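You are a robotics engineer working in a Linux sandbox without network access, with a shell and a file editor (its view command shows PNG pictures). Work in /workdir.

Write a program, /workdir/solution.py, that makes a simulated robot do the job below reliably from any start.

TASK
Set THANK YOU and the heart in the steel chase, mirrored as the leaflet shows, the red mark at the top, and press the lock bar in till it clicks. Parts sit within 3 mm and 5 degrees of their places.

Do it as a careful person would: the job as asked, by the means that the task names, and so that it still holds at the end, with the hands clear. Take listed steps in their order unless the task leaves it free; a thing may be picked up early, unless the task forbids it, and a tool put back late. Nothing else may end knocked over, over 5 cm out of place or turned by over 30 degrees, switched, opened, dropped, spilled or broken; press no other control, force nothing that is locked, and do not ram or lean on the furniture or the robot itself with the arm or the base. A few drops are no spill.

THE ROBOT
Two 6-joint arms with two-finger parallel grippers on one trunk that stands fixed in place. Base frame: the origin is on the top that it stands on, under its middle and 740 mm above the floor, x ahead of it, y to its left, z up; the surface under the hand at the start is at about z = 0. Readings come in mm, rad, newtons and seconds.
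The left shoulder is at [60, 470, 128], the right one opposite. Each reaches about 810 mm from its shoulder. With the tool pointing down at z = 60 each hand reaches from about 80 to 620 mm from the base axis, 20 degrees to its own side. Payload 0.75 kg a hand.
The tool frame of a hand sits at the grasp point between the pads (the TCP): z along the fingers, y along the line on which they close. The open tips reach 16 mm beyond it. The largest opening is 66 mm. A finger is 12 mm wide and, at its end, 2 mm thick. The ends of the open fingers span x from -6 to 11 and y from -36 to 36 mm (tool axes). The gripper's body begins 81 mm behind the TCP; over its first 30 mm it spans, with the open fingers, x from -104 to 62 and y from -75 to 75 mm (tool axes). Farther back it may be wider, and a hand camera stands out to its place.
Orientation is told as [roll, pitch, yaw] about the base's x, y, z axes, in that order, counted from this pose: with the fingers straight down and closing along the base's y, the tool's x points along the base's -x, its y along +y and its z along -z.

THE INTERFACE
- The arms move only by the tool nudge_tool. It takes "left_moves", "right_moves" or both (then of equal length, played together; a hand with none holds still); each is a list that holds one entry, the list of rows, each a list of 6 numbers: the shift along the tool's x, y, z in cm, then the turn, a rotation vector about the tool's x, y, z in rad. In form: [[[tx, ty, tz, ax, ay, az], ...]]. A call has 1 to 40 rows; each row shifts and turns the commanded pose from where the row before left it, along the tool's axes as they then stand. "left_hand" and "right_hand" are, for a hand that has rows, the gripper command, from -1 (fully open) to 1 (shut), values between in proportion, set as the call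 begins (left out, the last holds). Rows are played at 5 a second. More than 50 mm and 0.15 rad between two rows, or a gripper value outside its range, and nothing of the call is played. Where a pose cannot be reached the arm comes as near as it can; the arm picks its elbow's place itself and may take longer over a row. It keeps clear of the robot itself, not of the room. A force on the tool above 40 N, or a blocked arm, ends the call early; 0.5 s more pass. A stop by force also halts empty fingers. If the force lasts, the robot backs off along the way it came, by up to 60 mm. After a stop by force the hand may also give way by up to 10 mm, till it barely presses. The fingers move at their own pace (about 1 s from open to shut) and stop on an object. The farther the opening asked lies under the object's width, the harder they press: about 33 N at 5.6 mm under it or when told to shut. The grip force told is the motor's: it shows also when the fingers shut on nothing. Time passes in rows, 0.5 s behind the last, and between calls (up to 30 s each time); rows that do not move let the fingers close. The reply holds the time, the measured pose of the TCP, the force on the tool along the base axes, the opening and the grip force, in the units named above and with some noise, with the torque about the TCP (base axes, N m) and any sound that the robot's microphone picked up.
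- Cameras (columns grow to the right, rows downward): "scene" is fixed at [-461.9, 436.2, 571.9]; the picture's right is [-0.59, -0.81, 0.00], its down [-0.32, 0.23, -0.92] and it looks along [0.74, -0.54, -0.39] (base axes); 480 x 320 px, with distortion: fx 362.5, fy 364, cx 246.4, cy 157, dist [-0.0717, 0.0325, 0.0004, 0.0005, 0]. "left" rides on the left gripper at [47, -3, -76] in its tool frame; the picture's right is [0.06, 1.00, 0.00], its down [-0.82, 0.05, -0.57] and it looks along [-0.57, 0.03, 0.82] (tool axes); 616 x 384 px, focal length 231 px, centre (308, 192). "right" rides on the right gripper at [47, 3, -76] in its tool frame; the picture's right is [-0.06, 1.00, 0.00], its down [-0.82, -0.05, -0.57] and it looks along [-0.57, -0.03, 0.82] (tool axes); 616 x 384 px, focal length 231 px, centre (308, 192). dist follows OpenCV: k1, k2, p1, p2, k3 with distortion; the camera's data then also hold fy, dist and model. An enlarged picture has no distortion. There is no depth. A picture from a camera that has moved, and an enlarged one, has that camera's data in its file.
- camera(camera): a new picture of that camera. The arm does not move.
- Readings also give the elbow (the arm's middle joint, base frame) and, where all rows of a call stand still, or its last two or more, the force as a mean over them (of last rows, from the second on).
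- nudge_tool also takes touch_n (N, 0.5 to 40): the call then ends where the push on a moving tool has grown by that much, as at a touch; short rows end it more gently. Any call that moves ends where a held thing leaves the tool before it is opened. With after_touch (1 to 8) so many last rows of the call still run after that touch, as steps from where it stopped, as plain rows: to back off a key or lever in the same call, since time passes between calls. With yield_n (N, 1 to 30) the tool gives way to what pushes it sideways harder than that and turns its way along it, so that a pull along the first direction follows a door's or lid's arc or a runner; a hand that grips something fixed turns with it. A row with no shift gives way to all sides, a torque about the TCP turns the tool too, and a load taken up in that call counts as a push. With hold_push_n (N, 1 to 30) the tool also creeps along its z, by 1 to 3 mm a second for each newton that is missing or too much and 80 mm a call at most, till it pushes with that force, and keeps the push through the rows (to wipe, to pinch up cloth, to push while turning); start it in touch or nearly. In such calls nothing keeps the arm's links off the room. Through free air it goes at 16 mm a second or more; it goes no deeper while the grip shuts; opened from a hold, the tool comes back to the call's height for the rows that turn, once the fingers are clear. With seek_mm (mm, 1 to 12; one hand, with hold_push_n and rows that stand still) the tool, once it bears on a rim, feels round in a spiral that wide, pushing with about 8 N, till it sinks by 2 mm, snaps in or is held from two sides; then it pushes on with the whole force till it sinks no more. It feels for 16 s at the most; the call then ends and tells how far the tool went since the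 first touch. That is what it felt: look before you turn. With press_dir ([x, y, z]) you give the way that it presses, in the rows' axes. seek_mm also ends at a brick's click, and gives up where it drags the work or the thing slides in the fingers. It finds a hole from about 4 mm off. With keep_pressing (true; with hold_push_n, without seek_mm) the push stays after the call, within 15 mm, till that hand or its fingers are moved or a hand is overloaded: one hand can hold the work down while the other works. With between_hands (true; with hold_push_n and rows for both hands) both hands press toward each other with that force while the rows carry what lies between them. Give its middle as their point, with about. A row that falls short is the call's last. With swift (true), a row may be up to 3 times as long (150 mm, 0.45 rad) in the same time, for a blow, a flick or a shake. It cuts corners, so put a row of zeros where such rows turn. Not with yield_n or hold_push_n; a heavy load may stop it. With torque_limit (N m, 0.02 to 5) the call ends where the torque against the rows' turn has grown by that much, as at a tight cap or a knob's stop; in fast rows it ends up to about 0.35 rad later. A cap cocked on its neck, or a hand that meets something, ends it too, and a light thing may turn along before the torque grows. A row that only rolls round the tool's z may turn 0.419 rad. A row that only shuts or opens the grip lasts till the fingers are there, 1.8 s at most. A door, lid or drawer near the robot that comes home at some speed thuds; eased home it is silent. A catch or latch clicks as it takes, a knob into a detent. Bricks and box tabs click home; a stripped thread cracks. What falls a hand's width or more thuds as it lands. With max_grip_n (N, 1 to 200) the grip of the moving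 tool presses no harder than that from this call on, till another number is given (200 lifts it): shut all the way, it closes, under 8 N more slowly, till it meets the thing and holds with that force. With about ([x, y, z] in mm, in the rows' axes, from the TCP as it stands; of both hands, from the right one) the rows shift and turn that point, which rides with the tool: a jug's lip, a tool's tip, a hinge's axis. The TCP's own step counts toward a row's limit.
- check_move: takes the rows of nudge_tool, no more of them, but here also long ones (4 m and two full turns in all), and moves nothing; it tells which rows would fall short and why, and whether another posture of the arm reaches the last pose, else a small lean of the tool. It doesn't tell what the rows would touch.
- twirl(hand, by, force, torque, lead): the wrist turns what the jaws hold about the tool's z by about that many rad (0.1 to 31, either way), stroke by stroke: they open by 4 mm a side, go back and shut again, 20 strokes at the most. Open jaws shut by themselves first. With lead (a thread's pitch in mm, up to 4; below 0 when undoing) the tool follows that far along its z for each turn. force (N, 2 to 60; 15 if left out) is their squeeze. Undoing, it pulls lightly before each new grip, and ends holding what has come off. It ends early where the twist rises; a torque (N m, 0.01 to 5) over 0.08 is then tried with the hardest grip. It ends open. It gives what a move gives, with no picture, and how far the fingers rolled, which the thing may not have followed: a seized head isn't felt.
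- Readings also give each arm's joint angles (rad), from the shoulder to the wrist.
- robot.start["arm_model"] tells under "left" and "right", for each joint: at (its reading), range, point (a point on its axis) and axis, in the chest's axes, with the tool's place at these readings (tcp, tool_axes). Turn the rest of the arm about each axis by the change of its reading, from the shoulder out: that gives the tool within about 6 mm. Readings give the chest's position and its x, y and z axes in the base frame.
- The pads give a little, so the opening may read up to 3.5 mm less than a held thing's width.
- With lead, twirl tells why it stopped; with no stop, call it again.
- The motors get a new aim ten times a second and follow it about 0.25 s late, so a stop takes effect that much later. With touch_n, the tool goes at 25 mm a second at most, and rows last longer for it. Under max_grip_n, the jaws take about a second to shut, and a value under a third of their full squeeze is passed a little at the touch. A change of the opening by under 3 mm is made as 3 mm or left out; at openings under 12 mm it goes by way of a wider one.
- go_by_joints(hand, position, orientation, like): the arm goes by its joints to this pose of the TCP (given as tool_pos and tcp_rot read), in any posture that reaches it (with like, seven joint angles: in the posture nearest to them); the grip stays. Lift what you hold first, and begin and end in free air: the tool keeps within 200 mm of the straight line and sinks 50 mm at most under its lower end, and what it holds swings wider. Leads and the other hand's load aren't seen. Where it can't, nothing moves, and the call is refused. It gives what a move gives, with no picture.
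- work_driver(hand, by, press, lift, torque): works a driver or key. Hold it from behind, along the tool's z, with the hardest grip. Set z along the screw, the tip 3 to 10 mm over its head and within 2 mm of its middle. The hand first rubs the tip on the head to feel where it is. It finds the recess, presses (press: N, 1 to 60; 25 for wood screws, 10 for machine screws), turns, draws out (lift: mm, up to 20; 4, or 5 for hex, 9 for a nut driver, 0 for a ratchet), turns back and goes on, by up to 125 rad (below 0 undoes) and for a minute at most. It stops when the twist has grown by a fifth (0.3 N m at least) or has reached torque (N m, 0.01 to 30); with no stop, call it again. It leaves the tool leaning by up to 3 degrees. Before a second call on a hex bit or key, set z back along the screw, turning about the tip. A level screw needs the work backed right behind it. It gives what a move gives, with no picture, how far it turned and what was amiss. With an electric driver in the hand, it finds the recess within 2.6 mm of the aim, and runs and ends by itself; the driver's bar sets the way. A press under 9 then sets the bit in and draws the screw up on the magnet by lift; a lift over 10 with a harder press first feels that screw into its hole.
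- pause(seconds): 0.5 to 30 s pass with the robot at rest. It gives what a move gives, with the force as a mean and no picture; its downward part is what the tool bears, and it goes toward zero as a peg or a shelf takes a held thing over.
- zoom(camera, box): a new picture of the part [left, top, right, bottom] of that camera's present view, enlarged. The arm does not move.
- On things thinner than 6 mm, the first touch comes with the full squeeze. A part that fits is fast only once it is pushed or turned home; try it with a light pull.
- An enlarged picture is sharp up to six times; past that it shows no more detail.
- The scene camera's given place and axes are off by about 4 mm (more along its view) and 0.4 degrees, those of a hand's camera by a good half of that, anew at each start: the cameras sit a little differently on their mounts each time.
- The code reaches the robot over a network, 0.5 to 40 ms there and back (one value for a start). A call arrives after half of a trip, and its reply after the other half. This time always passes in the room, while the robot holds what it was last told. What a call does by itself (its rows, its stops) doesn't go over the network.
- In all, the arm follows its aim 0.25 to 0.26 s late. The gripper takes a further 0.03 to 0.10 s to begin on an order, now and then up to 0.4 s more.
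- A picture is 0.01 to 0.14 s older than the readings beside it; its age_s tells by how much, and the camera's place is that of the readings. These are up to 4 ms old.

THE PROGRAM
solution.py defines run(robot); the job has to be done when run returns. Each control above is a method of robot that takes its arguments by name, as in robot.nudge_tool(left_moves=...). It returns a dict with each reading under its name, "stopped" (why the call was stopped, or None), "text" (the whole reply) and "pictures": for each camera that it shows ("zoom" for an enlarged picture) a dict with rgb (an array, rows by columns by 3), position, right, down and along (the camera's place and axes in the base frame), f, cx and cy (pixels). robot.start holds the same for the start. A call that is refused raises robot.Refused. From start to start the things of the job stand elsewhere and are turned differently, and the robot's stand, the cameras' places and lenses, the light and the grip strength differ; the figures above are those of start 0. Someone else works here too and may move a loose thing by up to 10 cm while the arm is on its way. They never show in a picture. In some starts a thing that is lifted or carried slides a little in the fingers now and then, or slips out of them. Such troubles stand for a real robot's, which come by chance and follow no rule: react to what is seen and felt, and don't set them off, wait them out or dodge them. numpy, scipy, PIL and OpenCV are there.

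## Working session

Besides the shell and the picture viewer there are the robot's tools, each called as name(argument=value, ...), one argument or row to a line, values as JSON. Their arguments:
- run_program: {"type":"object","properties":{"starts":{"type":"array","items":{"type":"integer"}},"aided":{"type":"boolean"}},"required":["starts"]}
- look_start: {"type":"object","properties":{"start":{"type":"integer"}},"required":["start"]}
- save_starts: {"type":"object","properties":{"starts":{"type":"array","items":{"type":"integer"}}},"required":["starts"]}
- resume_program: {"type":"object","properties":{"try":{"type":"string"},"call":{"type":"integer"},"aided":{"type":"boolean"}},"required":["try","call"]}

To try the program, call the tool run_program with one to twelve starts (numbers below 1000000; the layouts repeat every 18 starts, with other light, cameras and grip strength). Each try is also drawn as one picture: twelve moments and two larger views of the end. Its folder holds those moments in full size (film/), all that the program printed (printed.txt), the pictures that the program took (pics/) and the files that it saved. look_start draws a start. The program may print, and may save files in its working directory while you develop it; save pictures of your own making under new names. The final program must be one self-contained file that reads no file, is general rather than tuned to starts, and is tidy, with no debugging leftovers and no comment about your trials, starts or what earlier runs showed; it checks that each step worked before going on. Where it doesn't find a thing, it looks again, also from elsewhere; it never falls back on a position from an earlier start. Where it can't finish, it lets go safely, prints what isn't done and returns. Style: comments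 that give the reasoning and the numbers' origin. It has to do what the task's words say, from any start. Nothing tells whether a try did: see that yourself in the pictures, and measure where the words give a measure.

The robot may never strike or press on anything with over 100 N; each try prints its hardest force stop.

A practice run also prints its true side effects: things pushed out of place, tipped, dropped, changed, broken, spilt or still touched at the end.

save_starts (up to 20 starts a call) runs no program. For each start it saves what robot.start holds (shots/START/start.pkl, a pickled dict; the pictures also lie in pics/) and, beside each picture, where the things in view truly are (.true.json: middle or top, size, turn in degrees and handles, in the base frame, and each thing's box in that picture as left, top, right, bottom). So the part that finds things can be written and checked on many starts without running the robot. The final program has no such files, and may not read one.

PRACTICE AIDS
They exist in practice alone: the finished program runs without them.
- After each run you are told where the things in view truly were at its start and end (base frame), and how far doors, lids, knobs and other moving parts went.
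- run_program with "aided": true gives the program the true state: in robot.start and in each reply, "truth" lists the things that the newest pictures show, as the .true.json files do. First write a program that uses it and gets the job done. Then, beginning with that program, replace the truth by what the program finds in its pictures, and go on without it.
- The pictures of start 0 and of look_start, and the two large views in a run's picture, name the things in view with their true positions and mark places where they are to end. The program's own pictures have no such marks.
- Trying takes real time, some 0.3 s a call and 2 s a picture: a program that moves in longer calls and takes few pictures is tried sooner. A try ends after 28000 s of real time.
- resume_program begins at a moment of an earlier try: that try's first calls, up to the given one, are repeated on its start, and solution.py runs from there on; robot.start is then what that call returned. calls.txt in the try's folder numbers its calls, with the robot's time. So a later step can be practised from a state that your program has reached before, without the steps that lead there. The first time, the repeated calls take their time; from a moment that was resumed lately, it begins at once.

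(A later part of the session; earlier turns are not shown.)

```bash
cd /workdir && sed -n 900,1360p solution.py
```

```text
        self.learnt += (middle, width)
        self.trim -= middle + width * self.drag

    def grip(self, opening):
        """Open to so many mm, or shut; the fingers take a second for their whole stroke."""
        self.play([], opening, rest=3 + int(abs(opening - self.opening) / 13))

    def press(self, depth=0.0, **options):
        """Bear down along the fingers for three seconds, going depth mm on with the command."""
        rows = [[0, 0, depth / 150, 0, 0, 0]] * 15
        self.order("nudge_tool", **{f"{self.side}_moves": [rows]}, **options)
        self.command, self.goal = None, self.motors()

    def picture(self, target=None, span=None):
        """A picture, enlarged to show span mm from top to bottom round the target, if given."""
        if target is None:
            data = self.robot.camera(camera=self.side)["pictures"][self.side]
        else:
            whole = self.robot.start["pictures"][self.side]
            size = np.array(whole["rgb"].shape[1::-1])
            local = apply(inv(self.pose @ self.mount()), [target])[0]
            part = size * np.clip(span * whole["f"] / local[2] / size[1], 1 / 5, 1)
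            corner = np.clip(local[:2] / local[2] * whole["f"] + (size - part) / 2, 0, size - part)
            box = np.round(np.r_[corner, corner + part]).astype(int).tolist()
            data = self.robot.zoom(camera=self.side, box=box)["pictures"]["zoom"]
        # The arm creeps, so the picture's own data tell best where the motors stood.
        q = backward(self.shoulder, camera_pose(data) @ inv(self.given_mount))
        tool = self.pose_at(q)
        return Picture(data, q, tool @ self.mount(),
                       [apply(tool, finger_hull(self.opening, side)) for side in (1, -1)])


def camera_pose(data):
    return frame(squared(np.c_[data["right"], data["down"], data["along"]]), data["position"])


def as_rows(poses):
    """Rows for nudge_tool that lead through the poses; a turn too large for one row is split."""
    rows = []
    for start, end in zip(poses, poses[1:]):
        step = gap(start, end)
        count = int(max(norm(step[:3]) / 49, norm(step[3:]) / 0.148)) + 1
        for pose in nudged(start, np.outer(np.arange(count) / count, step)):
            rows.append(np.r_[step[:3] @ pose[:3, :3] / 10, step[3:] @ pose[:3, :3]] / count)
    return [row.tolist() for row in rows]


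class Calibration:
    """A Kalman filter over both arms' errors and the chase's pose.

    The readings are off by some millimetres and degrees, nearly all of it fixed joint offsets.
    Views of the level chase from several sides reveal them, and each later view keeps the
    estimate true where the work is being done.
    """

    def __init__(self, arms):
        self.state = np.zeros(34)
        self.slots = {arm: slice(6 + 14 * i, 20 + 14 * i) for i, arm in enumerate(arms)}
        for arm, slot in self.slots.items():
            arm.errors = self.state[slot]
        one_arm = np.r_[[0.025] * 3, [0.035] * 3, [0.02] * 2, [3.0] * 3, [0.005] * 3]
        self.cov = np.diag(np.r_[np.zeros(6), one_arm, one_arm] ** 2)
        self.first_chase = None

    def start_chase(self, pose):
        """Begin anew from a rough pose of the chase, which lies level on the board."""
        heading = np.arctan2(pose[1, 0], pose[0, 0])
        self.first_chase = shift((*pose[:2, 3], BOARD)) @ spin(Z, heading)
        self.state[:6], self.cov[:6], self.cov[:, :6] = 0, 0, 0
        self.cov[:6, :6] = spread((10, 10, 0.7), (0.05, 0.05, 3))

    def loosen_chase(self, mm, deg):
        """The chase lies loose, and may have slid by about so much."""
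        self.cov[:6, :6] += spread((mm, mm, 0), (0, 0, deg))

    @property
    def chase(self):
        return nudged(self.first_chase, self.state[:6])

    def update(self, arm, pic, shape, seen_from_camera, others=()):
        """Fit a shape whose pose in the camera follows from the state, and learn from it."""
        poses = pic.pose @ seen_from_camera(self.state + np.eye(35, 34, -1) * 1e-5)
        slopes = gap(poses[0], poses[1:]).T / 1e-5
        cov = slopes @ self.cov @ slopes.T + spread(0.25, 0.1)
        fit = track(pic, shape, poses[0], cov, others)
        step = gap(poses[0], fit.pose)
        # A view of few edges scores low; that will do where it only confirms the estimate.
        if fit.score < (0.4 if norm(step[:3]) < 1.2 else 0.55) or step @ inv(cov) @ step > 60:
            return False
        gain = self.cov @ slopes.T @ inv(cov)
        self.state += gain @ step
        self.cov += gain @ (fit.cov - cov) @ gain.T
        pic.pose = arm.pose_at(pic.motors) @ arm.mount()
        return True

    def see_fingers(self, arm, pic):
        """The fingertips in the picture tell where the camera sits."""
        return self.update(arm, pic, Fingers(arm.opening),
                           lambda states: inv(arm.mount(states[:, self.slots[arm]])))

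    def see_chase(self, arm, pic, others=()):
        def seen_from_camera(states):
            errors = states[:, self.slots[arm]]
            camera = arm.pose_at(pic.motors, errors) @ arm.mount(errors)
            return inv(camera) @ nudged(self.first_chase, states[:, :6])

        # The offsets wander a little with posture and load.
        joints = np.arange(34)[self.slots[arm]][:6]
        self.cov[joints, joints] += 0.0007 ** 2
        return self.update(arm, pic, CHASE, seen_from_camera, others)


# ----------------------------------------------------------------------------
# Room for the hand, and ways to hold things.
# ----------------------------------------------------------------------------

TIP = np.array([3.8, 0, 16])            # midway between the fingertips, in the tool's frame

# The outline of the gripper's body as the robot's description gives it, and of the camera.
BODY_POINTS = np.vstack([np.mgrid[-104:62:2j, -75:75:9j, -81:-140:2j].reshape(3, -1).T,
                         np.mgrid[-80:38:6j, -75:75:3j, -81:-80].reshape(3, -1).T,
                         [(x, y, z) for x, z in ((64, -64), (77, -83)) for y in (-21, 0, 21)]])

# The bench, the mast between the arms (with the berth that the robot keeps from it) and
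# the arms' feet.
FIXTURES = Shape("fixtures", [((-200, -900, -99), (900, 900, 0)), ((-45, -45, 0), (45, 45, 125)),
                              ((-120, -40, 0), (25, 40, 400)), ((-40, 385, 0), (145, 570, 200)),
                              ((-40, -570, 0), (145, -385, 200))], 1)
# The board, the raised counter to its right and the slanted leaflet behind it, in the frame in
# which the chase is first seen.
FURNITURE = Shape("furniture", [((-380, -105, -BOARD), (380, 255, 0)),
                                ((590, -500, -BOARD), (1200, 900, 220))], 1)
LEAFLET = Shape("leaflet", [((-260, 0, 0), (260, 200, 340))], 1)
LEAFLET_STAND = shift((0, 250, -BOARD)) @ spin(X, -34 * DEG)
# Where on the board, in that frame, a part may be put down to be taken anew.
STAGES = (shift(np.mgrid[-200:200:7j, -45:135:4j, 0:1].reshape(3, -1).T)[:, None]
          @ spin(Z, np.arange(12) * np.pi / 6)).reshape(-1, 4, 4)


def hand_points(opening):
    """Points all over the fingers and the gripper's body, in the tool's frame."""
    hulls = np.array([finger_hull(opening, side) for side in (1, -1)])
    shares = np.array([0, 0.07, 0.14, 0.22, 0.32, 0.5, 0.75, 1])[:, None, None, None]
    return np.vstack([(hulls[:, :4] + shares * (hulls[:, 4:] - hulls[:, :4])).reshape(-1, 3),
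                      BODY_POINTS])


def room(points, things, margins=0):
    """The least distance from the points (... x n x 3) to the things; negative inside one."""
    least = np.full(points.shape[:-2], np.inf)
    for shape, pose in things:
        local = (points - pose[:3, 3]) @ pose[:3, :3]
        for low, high in shape.boxes:
            out = np.maximum(low - local, local - high)
            distance = norm(np.maximum(out, 0), axis=-1) + np.minimum(out.max(-1), 0)
            least = np.minimum(least, (distance - margins).min(-1))
    return least


def lean_of(pose):
    """The angle between the fingers and straight down."""
    return np.arccos(np.clip(-pose[..., 2, 2], -1, 1))


def attitudes():
    """Tool rotations to choose views from: every heading, leaning up to 36 degrees any way."""
    leans = [np.zeros(3)] + [lean * DEG * np.array([np.cos(a), np.sin(a), 0])
                             for lean in (12, 24, 36) for a in np.arange(12) * np.pi / 6]
    headings = turn(np.outer(np.arange(24) * np.pi / 12, Z))
    return (turn(leans)[:, None] @ headings @ TOOL_DOWN).reshape(-1, 3, 3)


ATTITUDES = attitudes()
# Lines of sight in the tool's frame: along the middle of the strip that the fingers leave
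# clear, 12 degrees off their direction, and through the gap between them, 36 degrees off.
OVER_FINGERS, BETWEEN_FINGERS = turn(np.outer((-12 * DEG, -36 * DEG), Y)) @ Z


def grasp_width(part, grasp):
    """A grasp is the tool's pose in the part's frame. The lock bar is held by its handle."""
    return np.ptp(part.boxes[-1], axis=0)[abs(grasp[:3, 1]).argmax()]


def grasps_of(part):
    """Grasps across the part's length or width, from every side round that line."""
    grasps = []
    for closing in (X, -X, Y, -Y):
        for angle in np.arange(-180, 180, 7.5) * DEG:
            along = turn(closing * angle) @ -Z
            rot = np.c_[np.cross(closing, along), closing, along]
            if abs(angle) < 25 * DEG:       # the 10 mm wide tips dip on one side as they slant
                tip = (part.hold + 5 * abs(np.sin(angle))) * Z
            else:
                tip = part.boxes[-1].mean(0) - 2 * along
            grasps.append(frame(rot, tip - rot @ TIP))
    return [grasp for grasp in grasps if grasp_width(part, grasp) < 50]


def suits_chase(part, grasp):
    """Rows leave no room for fingers at the sides, nor the rim for fingers that hold too low."""
    tip = apply(grasp, [TIP])[0]
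    return abs(grasp[1, 1]) > 0.98 and lean_of(grasp) < 28 * DEG and tip[2] > part.hold - 2.5


def effort(arm, tools, opening, things):
    """What it costs the arm to come down to each tool pose; infinite where it can't."""
    cost = np.maximum(arm.strain(tools), arm.strain(shift(40 * Z) @ tools))
    cost += (lean_of(tools) / (30 * DEG)) ** 2
    points, fine = hand_points(opening), np.isfinite(cost)
    # The farther a point lies from the fingertips, the less sure is its place.
    free = room(apply(tools[fine], points), things, 0.06 * (TIP[2] - points[:, 2]))
    cost[fine] += np.where(free > 0, np.maximum(4 - free, 0) ** 2 / 4, np.inf)
    return cost


Plan = namedtuple("Plan", "cost arm grasp goal final")
NO_PLAN = Plan(np.inf, None, None, None, False)


def plan_direct(part, holds, chase, things):
    """The best of the holds, each (cost, arm, grasp), to set the part in the chase with."""
    plans = [NO_PLAN]
    for cost, arm, grasp in holds:
        if suits_chase(part, grasp):
            costs = cost + effort(arm, chase @ part.places @ grasp, 50, things)
            plans.append(Plan(costs.min(), arm, grasp, part.places[costs.argmin()], True))
    return min(plans, key=lambda plan: plan.cost)


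def plan_staged(part, holds, rest, next_holds, stages, things):
    """The best way to put the part on a free stage, turned by rest, for one of the next holds."""
    def on_stages(rot):
        return stages @ shift(-apply(rot, part.corners)[:, 2].min() * Z) @ rot

    # Round the part there must be room for the fingers, also on the next visit.
    low, high = part.corners.min(0) - 16, part.corners.max(0) + 16
    shares = np.mgrid[0:1:9j, 0:1:5j, 0:1:5j].reshape(3, -1).T
    outline = apply(on_stages(rest), low + (high - low) * shares)
    outline[..., 2] = BOARD + 8
    stages = stages[room(outline, things) > 4]
    onward = np.full(len(stages), np.inf)
    for cost, arm, grasp in next_holds:
        onward = np.minimum(onward, cost + effort(arm, on_stages(rest) @ grasp, 50, []))
    best = NO_PLAN
    for cost, arm, grasp in sorted(holds, key=lambda hold: hold[0]):
        # Let go tipped by up to 16 degrees, a part drops into its rest; it takes 35 to topple.
        for angle in np.array([0, 8, -8, 16, -16]) * DEG:
            goals = on_stages(rest @ spin(grasp[:3, 1], angle))
            costs = cost + onward + (angle / (10 * DEG)) ** 2
            lean = lean_of(goals @ grasp)
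            hopeful = (costs + (lean / (30 * DEG)) ** 2 < best.cost) & (lean < 60 * DEG)
            if hopeful.any():
                goals, costs = goals[hopeful], costs[hopeful]
                costs += effort(arm, goals @ grasp, grasp_width(part, grasp) + 12, things)
                if costs.min() < best.cost:
                    best = Plan(costs.min(), arm, grasp, goals[costs.argmin()], False)
    return best


# ----------------------------------------------------------------------------
# The bench: moving over it and finding the things on it.
# ----------------------------------------------------------------------------

def on_bench(point):
    """The part of the bench that the arms work on, short of the leaflet and its pictures."""
    return -60 < point[0] < 570 and abs(point[1]) < 560


def sweep(near):
    """Points that cover the bench in pictures of 240 by 380 mm, the nearest first."""
    points = np.mgrid[80:460:4j, -385:385:6j, 20:21].reshape(3, -1).T
    return points[np.argsort(norm(points - near, axis=1))]


def misfit(part, pose):
    """The step from the part's place to its pose in the chase's frame."""
    steps = gap(part.places, pose)
    return steps[norm(steps[:, 3:], axis=1).argmin()]


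def near_place(part, pose):
    """Whether a part stands so that the pushes still to come will bring it home."""
    slack = (5 if part.ink else 2, 18 if part is SPACER else 5, 3.5, 6 * DEG, 3 * DEG, 8 * DEG)
    return (abs(misfit(part, pose)) < slack).all()


def stands_free(pose):
    """Whether the spacer at this pose has yet to be pushed up to the first row."""
    return misfit(SPACER, pose)[1] < -3


def neighbours(pose, poses, reach):
    """Of the parts with these poses, those within reach of the pose, the nearest first."""
    distances = {part: norm(other[:3, 3] - pose[:3, 3]) for part, other in poses.items()}
    return [part for part in sorted(poses, key=distances.get) if distances[part] < reach]


class Bench:
    """The arms, and what they have seen of the things on the bench."""

    def __init__(self, robot):
        self.arms = [Arm(robot, "left"), Arm(robot, "right")]
        self.calibration = Calibration(self.arms)
        self.calibrated = False
        self.fixtures = [(FIXTURES, np.eye(4))]
        self.loose = {}                     # the loose parts' poses, as last seen
        self.set = {}                       # the poses of those in the chase, in its frame
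        self.touched = False                # whether those may have moved since they were measured
        self.held = None                    # the part in the working arm's hand
        self.grasp = None                   # the tool's pose in the held part's frame
        self.working = None                 # the arm that is not parked
        self.near = np.array([300, 0, 20])  # where a search begins; at first where both arms reach
        self.glimpses = []                  # (part, place) of what wasn't seen well enough

    @property
    def chase(self):
        return self.calibration.chase

    @property
    def missing(self):
        return [part for part in PARTS if part not in [*self.loose, *self.set, self.held]]

    def hand_and_load(self):
        """Points over the open hand and the corners of what it holds, in the tool's frame."""
        load = [apply(inv(self.grasp), self.held.corners)] if self.held else []
        return np.vstack([hand_points(66)] + load)

    def load(self, pic):
        """The held part, if any, as a list of (shape, pose): it hides things in the picture."""
        tool = pic.pose @ inv(self.working.mount())
        return [(self.held, tool @ inv(self.grasp))] if self.held else []

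    def forme(self, chase):
        """The chase at this pose and the parts set in it, as (shape, pose) pairs."""
        return [(CHASE, chase)] + [(part, chase @ pose) for part, pose in self.set.items()]

    def things(self, but=None):
        forme = [] if self.calibration.first_chase is None else self.forme(self.chase)
        return [thing for thing in forme + list(self.loose.items()) if thing[0] is not but]

    def travel(self, arm, goal, **options):
        """Go up, across and down.

        Across, all of the hand and its load passes 14 mm over the highest thing on the bench,
        and no higher, so that a part that slips out hasn't far to fall. The hand turns only
        180 mm or more from the mast, as its body sweeps round by 130 mm.
        """
        if self.working not in (arm, None):
            self.park(self.working)
        self.working = arm
        if arm.command is None:
            arm.anchor()
        start, points = arm.aim, self.hand_and_load()
        tops = [apply(pose, shape.corners)[:, 2].max() for shape, pose in self.things()]
        over = max([BOARD + FLOOR + FACE] + tops) + 14
        way = np.concatenate([[start, start], arm.between(start, goal, 10), [goal]])
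        if norm(gap(start, goal)[3:]) > 0.3 or norm(gap(start, goal)[:2]) > 60:
            way[1:-1, :2, 3] *= np.maximum(180 / norm(way[1:-1, :2, 3], axis=1, keepdims=True), 1)
        way[:, 2, 3] += np.maximum(over - apply(way, points)[..., 2].min(1), 0)
        arm.arrive(*way, goal, **options)

    def park(self, arm):
        """Out of the other arm's way, over its own end of the bench."""
        self.working = arm
        self.travel(arm, frame(TOOL_DOWN, (290, 0.9 * arm.shoulder[1], 170)), within=30)
        self.working = None

    def view(self, target, distance, sight=-Z, arms=None, heading=None, line=OVER_FINGERS):
        """Bring a camera to that distance from the target, looking nearly along sight.

        heading is the wish for the tool's x. Returns the arm, or None if neither gets there.
        """
        best, sights, hand = (np.inf, None, None), ATTITUDES @ line, self.hand_and_load()
        for arm in arms or ([self.working] if self.held else self.arms):
            poses = frame(ATTITUDES, target - distance * sights - ATTITUDES @ arm.mount()[:3, 3])
            # No part stands 65 mm high; a hand that would come lower stays farther off.
            low = np.maximum(65 - apply(poses, hand)[..., 2].min(1), 0)
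            poses = shift(sights * (low / sights[:, 2])[:, None]) @ poses
            cost = 0.3 * arm.strain(poses) + (norm(sights - sight, axis=1) / 0.25) ** 2
            cost += 0.3 * abs(arm.motors_for(poses) - arm.goal).max(1) + (arm is not self.working)
            if heading is not None:
                cost += (norm(ATTITUDES[:, :, 0] - heading, axis=1) / 0.4) ** 2
            cost[room(apply(poses, hand), self.fixtures) < 20] = np.inf
            if cost.min() < best[0]:
                best = (cost.min(), arm, poses[cost.argmin()])
        _, arm, pose = best
        if arm:
            try:
                self.travel(arm, pose, opening=None if self.held else 66, within=30, rest=3)
            except Halted:
                if self.held:
                    raise
                return None
        return arm

    def find_chase(self, near):
        for target in [near, *sweep(near)]:
            arm = self.view(target, 320)
            if arm:
                pic = arm.picture()
                for guess in guess_chase(pic, on_bench):
                    hiding = self.forme(guess)[1:] + self.load(pic)
                    fit = track(pic, CHASE, guess, spread((4, 4, 8), (2, 2, 6)), hiding)
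                    if fit.score > 0.65 and fit.seen > 500:
                        self.calibration.start_chase(fit.pose)
                        return
        raise Unfinished("the chase was not found")

    def calibrate(self, arm):
        """View the chase with the hand turned and leaning every way."""
        target = apply(self.chase, [RIM * Z])[0]
        out = unit((target - arm.shoulder) * (1, 1, 0))
        across = np.cross(Z, out)
        views = [(290, 0.4 * out, -out), (250, 0.2 * out + 0.4 * across, -across),
                 (250, 0.4 * out, out), (250, 0.2 * out - 0.4 * across, across),
                 (200, 0.1 * out, -out)]
        seen = 0
        for distance, slant, heading in views:
            if self.view(target, distance, unit(slant - Z), [arm], heading):
                seen += self.calibration.see_chase(arm, arm.picture(target, 230))
        return seen >= 4

    def get_bearings(self):
        """Find how the cameras sit, where the chase is and how the arms' readings are off."""
        for arm in self.arms:
            seen = self.calibration.see_fingers(arm, arm.picture(apply(arm.pose, [10 * Z])[0], 70))
            self.park(arm)
            if not seen:
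                self.calibration.see_fingers(arm, arm.picture(apply(arm.pose, [10 * Z])[0], 70))
        self.find_chase(self.near)
        self.place_furniture()
        for arm in sorted(self.arms, key=lambda arm: arm is not self.working):
            if not self.calibrate(arm):
                self.find_chase(self.chase[:3, 3])
                if not self.calibrate(arm):
                    raise Unfinished(f"the {arm.side} camera did not make out the chase")
        self.place_furniture()
        self.calibrated = True

    def place_furniture(self):
        self.fixtures[1:] = [(FURNITURE, self.chase), (LEAFLET, self.chase @ LEAFLET_STAND)]

    def notice(self, pic):
        """Enter the loose parts that the picture shows, and return their fits."""
        wanted = [part for part in PARTS if part not in self.set and part is not self.held]
        taken, seen = self.forme(self.chase), {}
        for merit, part, fit in detect(pic, wanted, on_bench, taken):
            middle = apply(fit.pose, [part.middle])
            if merit < 0.5 or part in seen or room(middle, taken[1:]) < 3:
                continue                    # a better match has taken that name or that place
            # Cut off by the frame, even the board's edge passes for a bar.
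            whole = pic.clear(pic.project(apply(fit.pose, part.edges[:, :3]))).mean() > 0.9
            if merit > 0.65 and whole:
                seen[part], self.loose[part] = fit, fit.pose
                taken.append((part, fit.pose))
            else:
                self.glimpses.append((part, middle[0]))
        return seen

    def scan(self, target, distance, span, **options):
        """Look for parts round the target, if any is missing; returns a list of the picture."""
```

```bash
cd /workdir && sed -n 1360,1813p solution.py
```

```text
        """Look for parts round the target, if any is missing; returns a list of the picture."""
        arm = self.missing and self.view(target, distance, **options)
        if not arm:
            return []
        pic = arm.picture(target, span)
        self.notice(pic)
        pic.blurs.clear()
        return [pic]

    def plainest(self, pictures):
        """What in the pictures has the body of a missing block, as plain_blocks, the best first."""
        wanted = [part for part in self.missing if part.ink]
        found = [entry for pic in pictures
                 for entry in plain_blocks(pic, wanted, on_bench, self.things())]
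        return sorted(found, key=lambda entry: -entry[0])

    def inspect(self, middle):
        """Look for the type of a block that shows none from above, from each of its sides."""
        above = self.plainest(self.scan(middle, 190, 110))
        if not above or above[0][0] < 0.6:
            return
        score, part, pose = above[0]
        middle, missing = apply(pose, [part.middle])[0], self.missing
        for side in np.vstack([pose[:3, :3].T[::-1], -pose[:3, :3].T[::-1]]):
            if abs(side[2]) < 0.7 and self.missing == missing:
                self.scan(middle, 220, 110, sight=unit(-1.2 * side - Z), line=BETWEEN_FINGERS)
        down = [entry for entry in above if entry[2][2, 2] < -0.7]
        if self.missing == missing and down and down[0][0] > 0.8:
            self.loose[down[0][1]] = down[0][2]

    def locate(self):
        """Search till every part's place is known: from above first, in the end also slanting."""
        self.glimpses, visited = [], []
        pictures = [pic for target in [self.near, *sweep(self.near)]
                    for pic in self.scan(target, 320, 240)]
        for part, place in self.glimpses[:]:
            if part in self.missing:
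                pictures += self.scan(place, 230, 170)
        for score, part, pose in self.plainest(pictures):
            middle = apply(pose, [part.middle])[0]
            if score > 0.5 and len(visited) < 8 and all(norm(middle - old) > 25 for old in visited):
                visited.append(middle)
                self.inspect(middle)
        for sight in (unit(-X - Z), unit(X - Z)):
            for target in sweep(self.near):
                self.scan(target, 300, 220, sight=sight, line=BETWEEN_FINGERS)
        if self.missing:
            raise Unfinished("not found: " + ", ".join(part.name for part in self.missing))

    def look_closely(self, part, arm, tool):
        """See the part from just behind an arm's tool pose, so that the same errors hold for both.

        With no arm given, either looks from above. A part that isn't there counts as missing.
        """
        self.near, span = apply(self.loose[part], [part.middle])[0], 70 + part.size[0]
        wish = (tool[:3, :3] @ OVER_FINGERS, [arm], tool[:3, 0]) if arm else ()
        arm = self.view(self.near, 100 + 0.6 * span, *wish)
        if not arm:
            return False
        pic, last = arm.picture(self.near, span), self.loose.pop(part)
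        fits = [track(pic, part, last, spread(4, 4), self.things()),
                self.notice(pic).get(part, NO_FIT)]
        merits = [fit.score if part.ink and not faces(pic, fit.pose)
                  else merit_of(pic, part, fit, self.things(part)) for fit in fits]
        if max(merits) > 0.55:
            self.loose[part] = fits[np.argmax(merits)].pose
        return part in self.loose

    def see_forme(self):
        """A picture of the chase from above that bears out where the chase is."""
        for distance in (220, 260, 300):
            target = apply(self.chase, [RIM * Z])[0]
            arm = self.view(target, distance)
            if arm:
                pic = arm.picture(target, 0.85 * distance)
                if self.calibration.see_chase(arm, pic, self.things(CHASE) + self.load(pic)):
                    return pic
            self.calibration.loosen_chase(3, 2)
            if distance == 260:
                self.find_chase(target)
        raise Unfinished("the chase was lost from sight")

    def check(self):
        """Measure the parts in the chase; one that isn't at its place is loose or missing again."""
        self.calibration.loosen_chase(0.7, 0.3)
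        pic, self.touched = self.see_forme(), False
        for part, pose in list(self.set.items())[::-1]:
            others = self.things(part)
            flat = shift((0, 0, FLOOR - pose[2, 3])) @ levelled(part, pose)
            fit = track(pic, part, self.chase @ flat, spread((2, 2, 0.3), (0.3, 0.3, 2)), others)
            # A block has room to drop flat, but a new bar may hang with one end on the 11 mm rim.
            if part is LOCK or (part is SPACER and stands_free(pose)):
                for end in (1, -1):
                    hanging = shift((2 * end, flat[1, 3], FLOOR + 5.5)) @ spin(Y, -5.7 * end * DEG)
                    other = track(pic, part, self.chase @ hanging @ frame(flat[:3, :3]),
                                  spread((1, 2, 0.5), (0.3, 0.5, 1), self.chase[:3, :3]), others)
                    fit = other if other.score > fit.score + 0.1 else fit
            self.set[part] = inv(self.chase) @ fit.pose
            merit = merit_of(pic, part, fit, others)
            if merit < 0.4 or not near_place(part, self.set[part]):
                del self.set[part]
                self.near = self.chase[:3, 3]
                if merit > 0.65:
                    self.loose[part] = fit.pose


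# ----------------------------------------------------------------------------
# The job.
# ----------------------------------------------------------------------------

class Job(Bench):
    """Sets the parts one by one, each step chosen from what was last seen and felt."""

    def __init__(self, robot):
        super().__init__(robot)
        self.presses = 0                    # on the lock bar since it was last taken
        self.evicted = set()                # parts that have to come out of their places again

    @property
    def due(self):
        return next((part for part in PARTS if part not in self.set), None)

    def plan(self, part, holds, rest):
        """Straight into the chase if the part is due and that is easy, else upright onto a stage.

        rest is how the part lies. If no hand can stand it up from there, it is first laid on its
        side elsewhere.
        """
        things = self.fixtures + self.things(part)
        around = [thing for thing in things if thing[0] is not CHASE and thing[0] not in self.set]
        stages = self.fixtures[1][1] @ STAGES
        every = [(0, arm, grasp) for arm in self.arms for grasp in grasps_of(part)]
        ready = part is self.due and not self.touched and set(self.blockers()) <= {part}
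        plan = plan_direct(part, holds if ready else [], self.chase, around)
        if plan.cost > 5:
            finals = [plan_direct(part, [hold], self.chase, self.fixtures)[:3] for hold in every]
            staged = plan_staged(part, holds, np.eye(4), [hold for hold in finals if hold[0] < 12],
                                 stages, things)
            plan = plan if plan.cost < staged.cost + 3 else staged
        if plan.cost > 12 and rest[2, 2] < 0.5:
            face_down = rest[2, 2] < -0.5
            for side in frame(turn(90 * DEG * np.array([X, -X, Y, -Y]))) if face_down else [rest]:
                slanted = [hold for hold in every
                           if max(lean_of(hold[2]), lean_of(side @ hold[2])) < 50 * DEG]
                laid = plan_staged(part, holds, side, slanted, stages, things)
                plan = min(plan, laid._replace(cost=laid.cost + 6), key=lambda plan: plan.cost)
        return plan

    def plan_pick(self, part, play, change=0.3):
        """The plan for a loose part, with the fingers play mm wider than it as they come down.

        change is the cost of bringing in the other arm.
        """
        pose, holds = self.loose[part], []
        # Heights are 3 mm unsure from afar; what counts is the hand's height over the part's foot.
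        sunk = min(room(apply(pose, part.corners), self.fixtures), 0)
        things = [(shape, shift(sunk * Z) @ at) for shape, at in self.fixtures] + self.things(part)
        for grasp in grasps_of(part):
            for arm in self.arms * int(lean_of(pose @ grasp) < 70 * DEG):
                cost = effort(arm, (pose @ grasp)[None], grasp_width(part, grasp) + play, things)[0]
                if cost < np.inf:
                    holds.append((cost + change * (arm is not self.working), arm, grasp))
        return self.plan(part, holds, frame(levelled(part, pose)[:3, :3]))

    def blockers(self):
        """Loose parts that lie in or on the chase."""
        cavity = [(Shape("cavity", [((-60, -54, 0), (60, 54, 99))], 1), self.chase)]
        return [part for part, pose in self.loose.items()
                if room(apply(pose, part.edges[:, :3]), cavity) < 0]

    def choose(self):
        """The part to take next, with its plan and the fingers' play.

        That is the part that is due, unless another lies in the chase or hems it in.
        """
        parts = self.blockers() or [self.due]
        for part in parts + neighbours(self.loose[parts[0]], self.loose, 110)[1:]:
            for play in (14, 7):
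                plan = self.plan_pick(part, play)
                if plan.arm:
                    return part, plan, play
        return parts[0], NO_PLAN, 7

    def evict(self, part):
        """Count a set part as loose, so that it is taken out."""
        self.loose[part] = self.chase @ self.set.pop(part)
        self.evicted.add(part)

    def make_room(self, part):
        """Have the nearest block or the lock bar taken out; the spacer offers no hold once home."""
        near = [other for other in neighbours(inv(self.chase) @ self.loose[part], self.set, 60)
                if other is not SPACER]
        if not near:
            raise Unfinished(f"no hand can take the {part.name} from where it lies")
        self.evict(near[0])

    def pick(self):
        """Take the next part, unless a closer look shows that it has to be planned anew."""
        part, plan, play = self.choose()
        arm = plan.arm
        aimed = self.loose[part] @ plan.grasp if arm else None
        if not self.look_closely(part, arm, aimed):
            if arm and part in self.loose:
                arm.shun(aimed)
        elif near_place(part, inv(self.chase) @ self.loose[part]) and part not in self.evicted:
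            self.set[part] = inv(self.chase) @ self.loose.pop(part)
        else:
            plan = self.plan_pick(part, play, change=2)
            if not (arm or plan.arm):
                self.make_room(part)
            elif plan.arm is arm and norm(gap(aimed, self.loose[part] @ plan.grasp)[:3]) < 40:
                if not self.take(part, arm, plan.grasp, play):
                    arm.shun(self.loose[part] @ plan.grasp)

    def take(self, part, arm, grasp, play):
        """Come down round the part, shut the fingers and lift it; tells whether that worked."""
        width = grasp_width(part, grasp)
        self.travel(arm, shift(22 * Z) @ self.loose[part] @ grasp, opening=width + play, within=3)
        # A last look, with the fingertips just over the part: it may have been moved.
        fit = track(arm.picture(), part, self.loose[part], spread(2, 2), self.things(part))
        if fit.score < 0.5:
            return False
        self.loose[part], tool = fit.pose, fit.pose @ grasp
        arm.arrive(shift(17 * Z) @ tool, within=play / 8)
        arm.go(tool, pace=8)
        if norm(gap(arm.pose, tool)[:3]) > 5:           # a finger has met something
            return False
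        arm.arrive(tool)
        arm.grip(0)
        if abs(arm.opening - width) > 4:
            arm.grip(max(width, arm.opening) + play)
            return False
        self.held, self.grasp = part, inv(self.loose.pop(part)) @ arm.pose
        self.presses, self.evicted = 0, self.evicted - {part}
        arm.go(shift(20 * Z) @ arm.aim, pace=10)
        return True

    def feel_held(self):
        """Whether the fingers still stand as wide as the held part; the pads give up to 3.5 mm."""
        return abs(self.working.opening - grasp_width(self.held, self.grasp)) < 4

    def see_held(self, arm):
        """Measure the grasp anew; returns the picture, and whether the part had slid far."""
        if not self.feel_held():
            raise Halted("the part has left the fingers")
        pic, before = arm.picture(), self.grasp
        tool = pic.pose @ inv(arm.mount())
        for mm, deg in ((2, 3), (5, 15)):
            cov = spread((mm, 1, mm), (1.5, deg, 2), tool[:3, :3])
            fit = track(pic, self.held, tool @ inv(before), cov)
            if fit.score > 0.55:
                self.grasp = inv(fit.pose) @ tool
                break
        step = gap(inv(before), inv(self.grasp))
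        return pic, norm(step[:3]) > 4 or norm(step[3:]) > 5 * DEG

    def release(self, arm, play):
        """Open by play mm and draw back; returns the part's pose as it was let go."""
        pose, opening = arm.pose @ inv(self.grasp), arm.opening + play
        self.held = None
        arm.grip(opening)
        arm.go(shift(30 * Z) @ arm.aim, pace=15)
        return pose

    def deliver(self):
        """Take the held part to the chase, or to a stage where it can be taken better."""
        arm, part = self.working, self.held
        for later in PARTS[PARTS.index(part) + 1:]:     # a gap between set parts is too tight
            if part is self.due and later in self.set and later is not SPACER:
                self.evict(later)
        rest = frame(levelled(part, arm.pose @ inv(self.grasp))[:3, :3])
        plan = self.plan(part, [(0, arm, self.grasp)], rest)
        if plan.final:
            self.set_in(arm, plan.goal)
        elif plan.cost < np.inf:
            self.travel(arm, shift(14 * Z) @ plan.goal @ self.grasp, within=3)
            pic, slid = self.see_held(arm)
            self.notice(pic)
            if not slid and room(apply(plan.goal, part.edges[:, :3]), self.things()) > 8:
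                self.put_down(arm)
        else:
            self.put_down(arm)

    def put_down(self, arm):
        """Lower the held part to 1.5 mm over what is under it, and let go."""
        part, drops = self.held, np.arange(0, 150, 0.5)
        poses = shift(np.outer(-drops, Z)) @ arm.aim
        points = np.vstack([apply(inv(self.grasp), np.vstack([part.corners, part.edges[::3, :3]])),
                            hand_points(arm.opening)])
        free = room(apply(poses, points), self.fixtures + self.things())
        arm.arrive(poses[np.argmax(free < 1.5)], pace=8)
        self.loose[part] = levelled(part, self.release(arm, 12))

    def way_in(self, part):
        """Offsets from the part's place (x, y, z in mm and a tilt about y) that lead it home.

        The arm is too soft to hit gaps of 1 mm, so the part comes down 4 mm short and is pushed
        against its neighbours, 2.5 mm beyond where it meets them. The first offset is free.
        """
        misfits = [np.zeros(6)] + [misfit(*entry) for entry in self.set.items()]
        x, y = np.min(misfits, axis=0)[:2] - 4
        push = 1.2 + 2.5        # a row that is pushed home stands 1.2 mm beyond its place
        # A bar goes in one end first, and stays tilted till that end is well under the rim.
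        if part is SPACER:      # the fingers need 13 mm between it and the row
            return [(-3.5, y - 9, 10, 5), (3, y - 9, 10, 5), (3, y - 9, 4, 3), (2, y - 9, -0.5, 0)]
        if part is LOCK:        # it first meets the row over the rim
            return [(-3.5, y, 18, 4), (-3.5, push, 18, 4), (-3.5, push, 9.5, 5), (3, push, 9.5, 5),
                    (3, push, 5, 3), (2, 2.5, 0.5, 0)]
        if part.name in ("K", "heart"):     # the last of a row meets its neighbour over the rim
            return [(x, y, 16, 0), (push, y, 16, 0), (push, y, 2.5, 0), (push, push, 2.5, 0),
                    (2.5, 2.5, -0.5, 0)]
        return [(x, y, 3, 0), (push, push, 3, 0), (2.5, 2.5, -0.5, 0)]

    def set_in(self, arm, place):
        """Measure grasp and chase from just above, and lead the part in."""
        def tool_at(x, y, z, tilt):
            pose = shift(place[:3, 3] + (x, y, z)) @ spin(Y, tilt * DEG) @ frame(place[:3, :3])
            return self.chase @ pose @ self.grasp

        part, way = self.held, self.way_in(self.held)
        x, y, _, tilt = way[0]
        for again in (False, True):
            self.travel(arm, tool_at(x, y, FACE + 12, tilt), within=3)
            pic, slid = self.see_held(arm)
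            if slid:
                return
            self.calibration.loosen_chase(0.3, 0.1)
            if self.calibration.see_chase(arm, pic, self.things(CHASE) + self.load(pic)) or again:
                break
            self.see_forme()
        arm.arrive(tool_at(x, y, FACE + 6, tilt))
        self.touched = True
        for i, (x, y, z, tilt) in enumerate(way):
            high = arm.bear_down(tool_at(x, y, z, tilt), pace=3 if i else 8)
            if high > 4.5:      # it stands on the rim or a neighbour
                # Sideways first: lifted along a neighbour, it would draw that out too.
                eased = tool_at(min(x, -1), min(y, -1), z + high + 3, tilt)
                arm.go(eased, shift(30 * Z) @ eased, pace=10)
                arm.shun(eased)
                return
        self.set[part] = inv(self.chase) @ self.release(arm, 7)

    def fingertips(self, point):
        """The arm and tool pose that put the fingertips there, upright and side by side along x."""
        rots = self.chase[:3, :3] @ turn(np.outer((90 * DEG, -90 * DEG), Z)) @ TOOL_DOWN
        tools = frame(rots, apply(self.chase, [point]) - rots @ TIP)
        return min(((effort(arm, tool[None], 40, self.fixtures)[0], arm, tool)
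                    for arm in self.arms for tool in tools), key=lambda way: way[0])[1:]

    def push_spacer(self):
        """Two fingertips 40 mm apart keep it square as they push it and the row above it home."""
        # The fingers' narrow sides meet the spacer's edge 7 mm from the middle of their tips.
        arm, touch = self.fingertips(self.set[SPACER][:3, 3] + (0, -9 - 7, 7))
        along, way = self.chase[:3, 1], 1 - misfit(SPACER, self.set[SPACER])[1]
        self.travel(arm, shift(22 * Z - 5 * along) @ touch, opening=40)
        arm.arrive(shift(-5 * along) @ touch, pace=10)
        arm.go(shift((way + 4) * along) @ touch, pace=4)
        self.set[SPACER], self.touched = shift(way * Y) @ self.set[SPACER], True
        back = shift((way - 5) * along) @ touch
        arm.go(back, shift(30 * Z) @ back, pace=15)

    def press_lock(self):
        """Press on the handle, harder and harder till the catch is heard."""
        arm, touch = self.fingertips(self.set[LOCK][:3, 3] + LOCK.size[2] * Z)
        self.travel(arm, shift(16 * Z) @ touch, opening=14)
        arm.go(shift(4 * Z) @ touch, pace=5)
        for newtons in (12, 20, 30):
            if not self.clicked:
                arm.press(hold_push_n=newtons)
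        if not self.clicked:        # beyond 30 N only the command's depth presses; 40 N stop it
            arm.press(depth=20)
        self.presses, self.touched = self.presses + 1, True

    @property
    def clicked(self):
        """Whether the lock bar's catch has been heard; after that, nothing may be pulled at."""
        return any(arm.clicked for arm in self.arms)

    def recover(self):
        """After a stop: feel whether the part is still held; if not, it lies somewhere below."""
        arm, self.touched = self.working, True
        if self.held:
            self.near = arm.pose[:3, 3] * (1, 1, 0) + 20 * Z
            arm.play([], rest=5)
            if not self.feel_held():
                self.held = None
            elif self.clicked and self.held is LOCK:
                self.set[LOCK] = inv(self.chase) @ self.release(arm, 7)

    def step(self):
        """Do the next thing; returns True when there is nothing more to do."""
        if not self.calibrated:
            self.get_bearings()
        elif self.held:
            self.deliver()
        elif self.touched:
            self.check()
        elif self.clicked:
            return True
        elif self.missing:
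            self.locate()
        elif SPACER in self.set and stands_free(self.set[SPACER]):
            self.push_spacer()
        elif self.due:
            self.pick()
        elif self.presses < 2:
            self.press_lock()
        else:
            self.evict(LOCK)
        return False

    def work(self):
        """Step on till the job is done, and take stock after each move that was cut short."""
        halted = False
        for _ in range(200):        # a part takes 3 steps, and up to 3 more for each new grasp
            try:
                if halted:
                    self.recover()
                halted = False
                if self.step():
                    return
            except Halted:
                halted = True
        raise Unfinished("too many attempts")

    def withdraw(self):
        """Put down what is held and take the hands out of the way."""
        for _ in range(3):
            try:
                if self.held:
                    self.put_down(self.working)
                if self.working:
                    self.park(self.working)
                return
            except (Halted, Unfinished):
                continue

    def undone(self):
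        """What the last look didn't find within the task's 3 mm and 5 degrees, and the click."""
        steps = {part: misfit(part, pose) for part, pose in self.set.items()}
        return ([f"the {part.name} isn't seen at its place" for part in PARTS if part not in steps
                 or norm(steps[part][:2]) > 3 or norm(steps[part][3:]) > 5 * DEG]
                + ["the lock bar hasn't clicked"] * (not self.clicked))


def run(robot):
    job = Job(robot)
    try:
        job.work()
    except Exception as reason:     # whatever it is, the hands still have to let go and clear off
        print(f"Stopped ({type(reason).__name__}): {reason}")
    job.withdraw()
    undone = "; ".join(job.undone())
    print(f"Not done: {undone}." if undone else "The type is set and the lock bar has clicked.")
```

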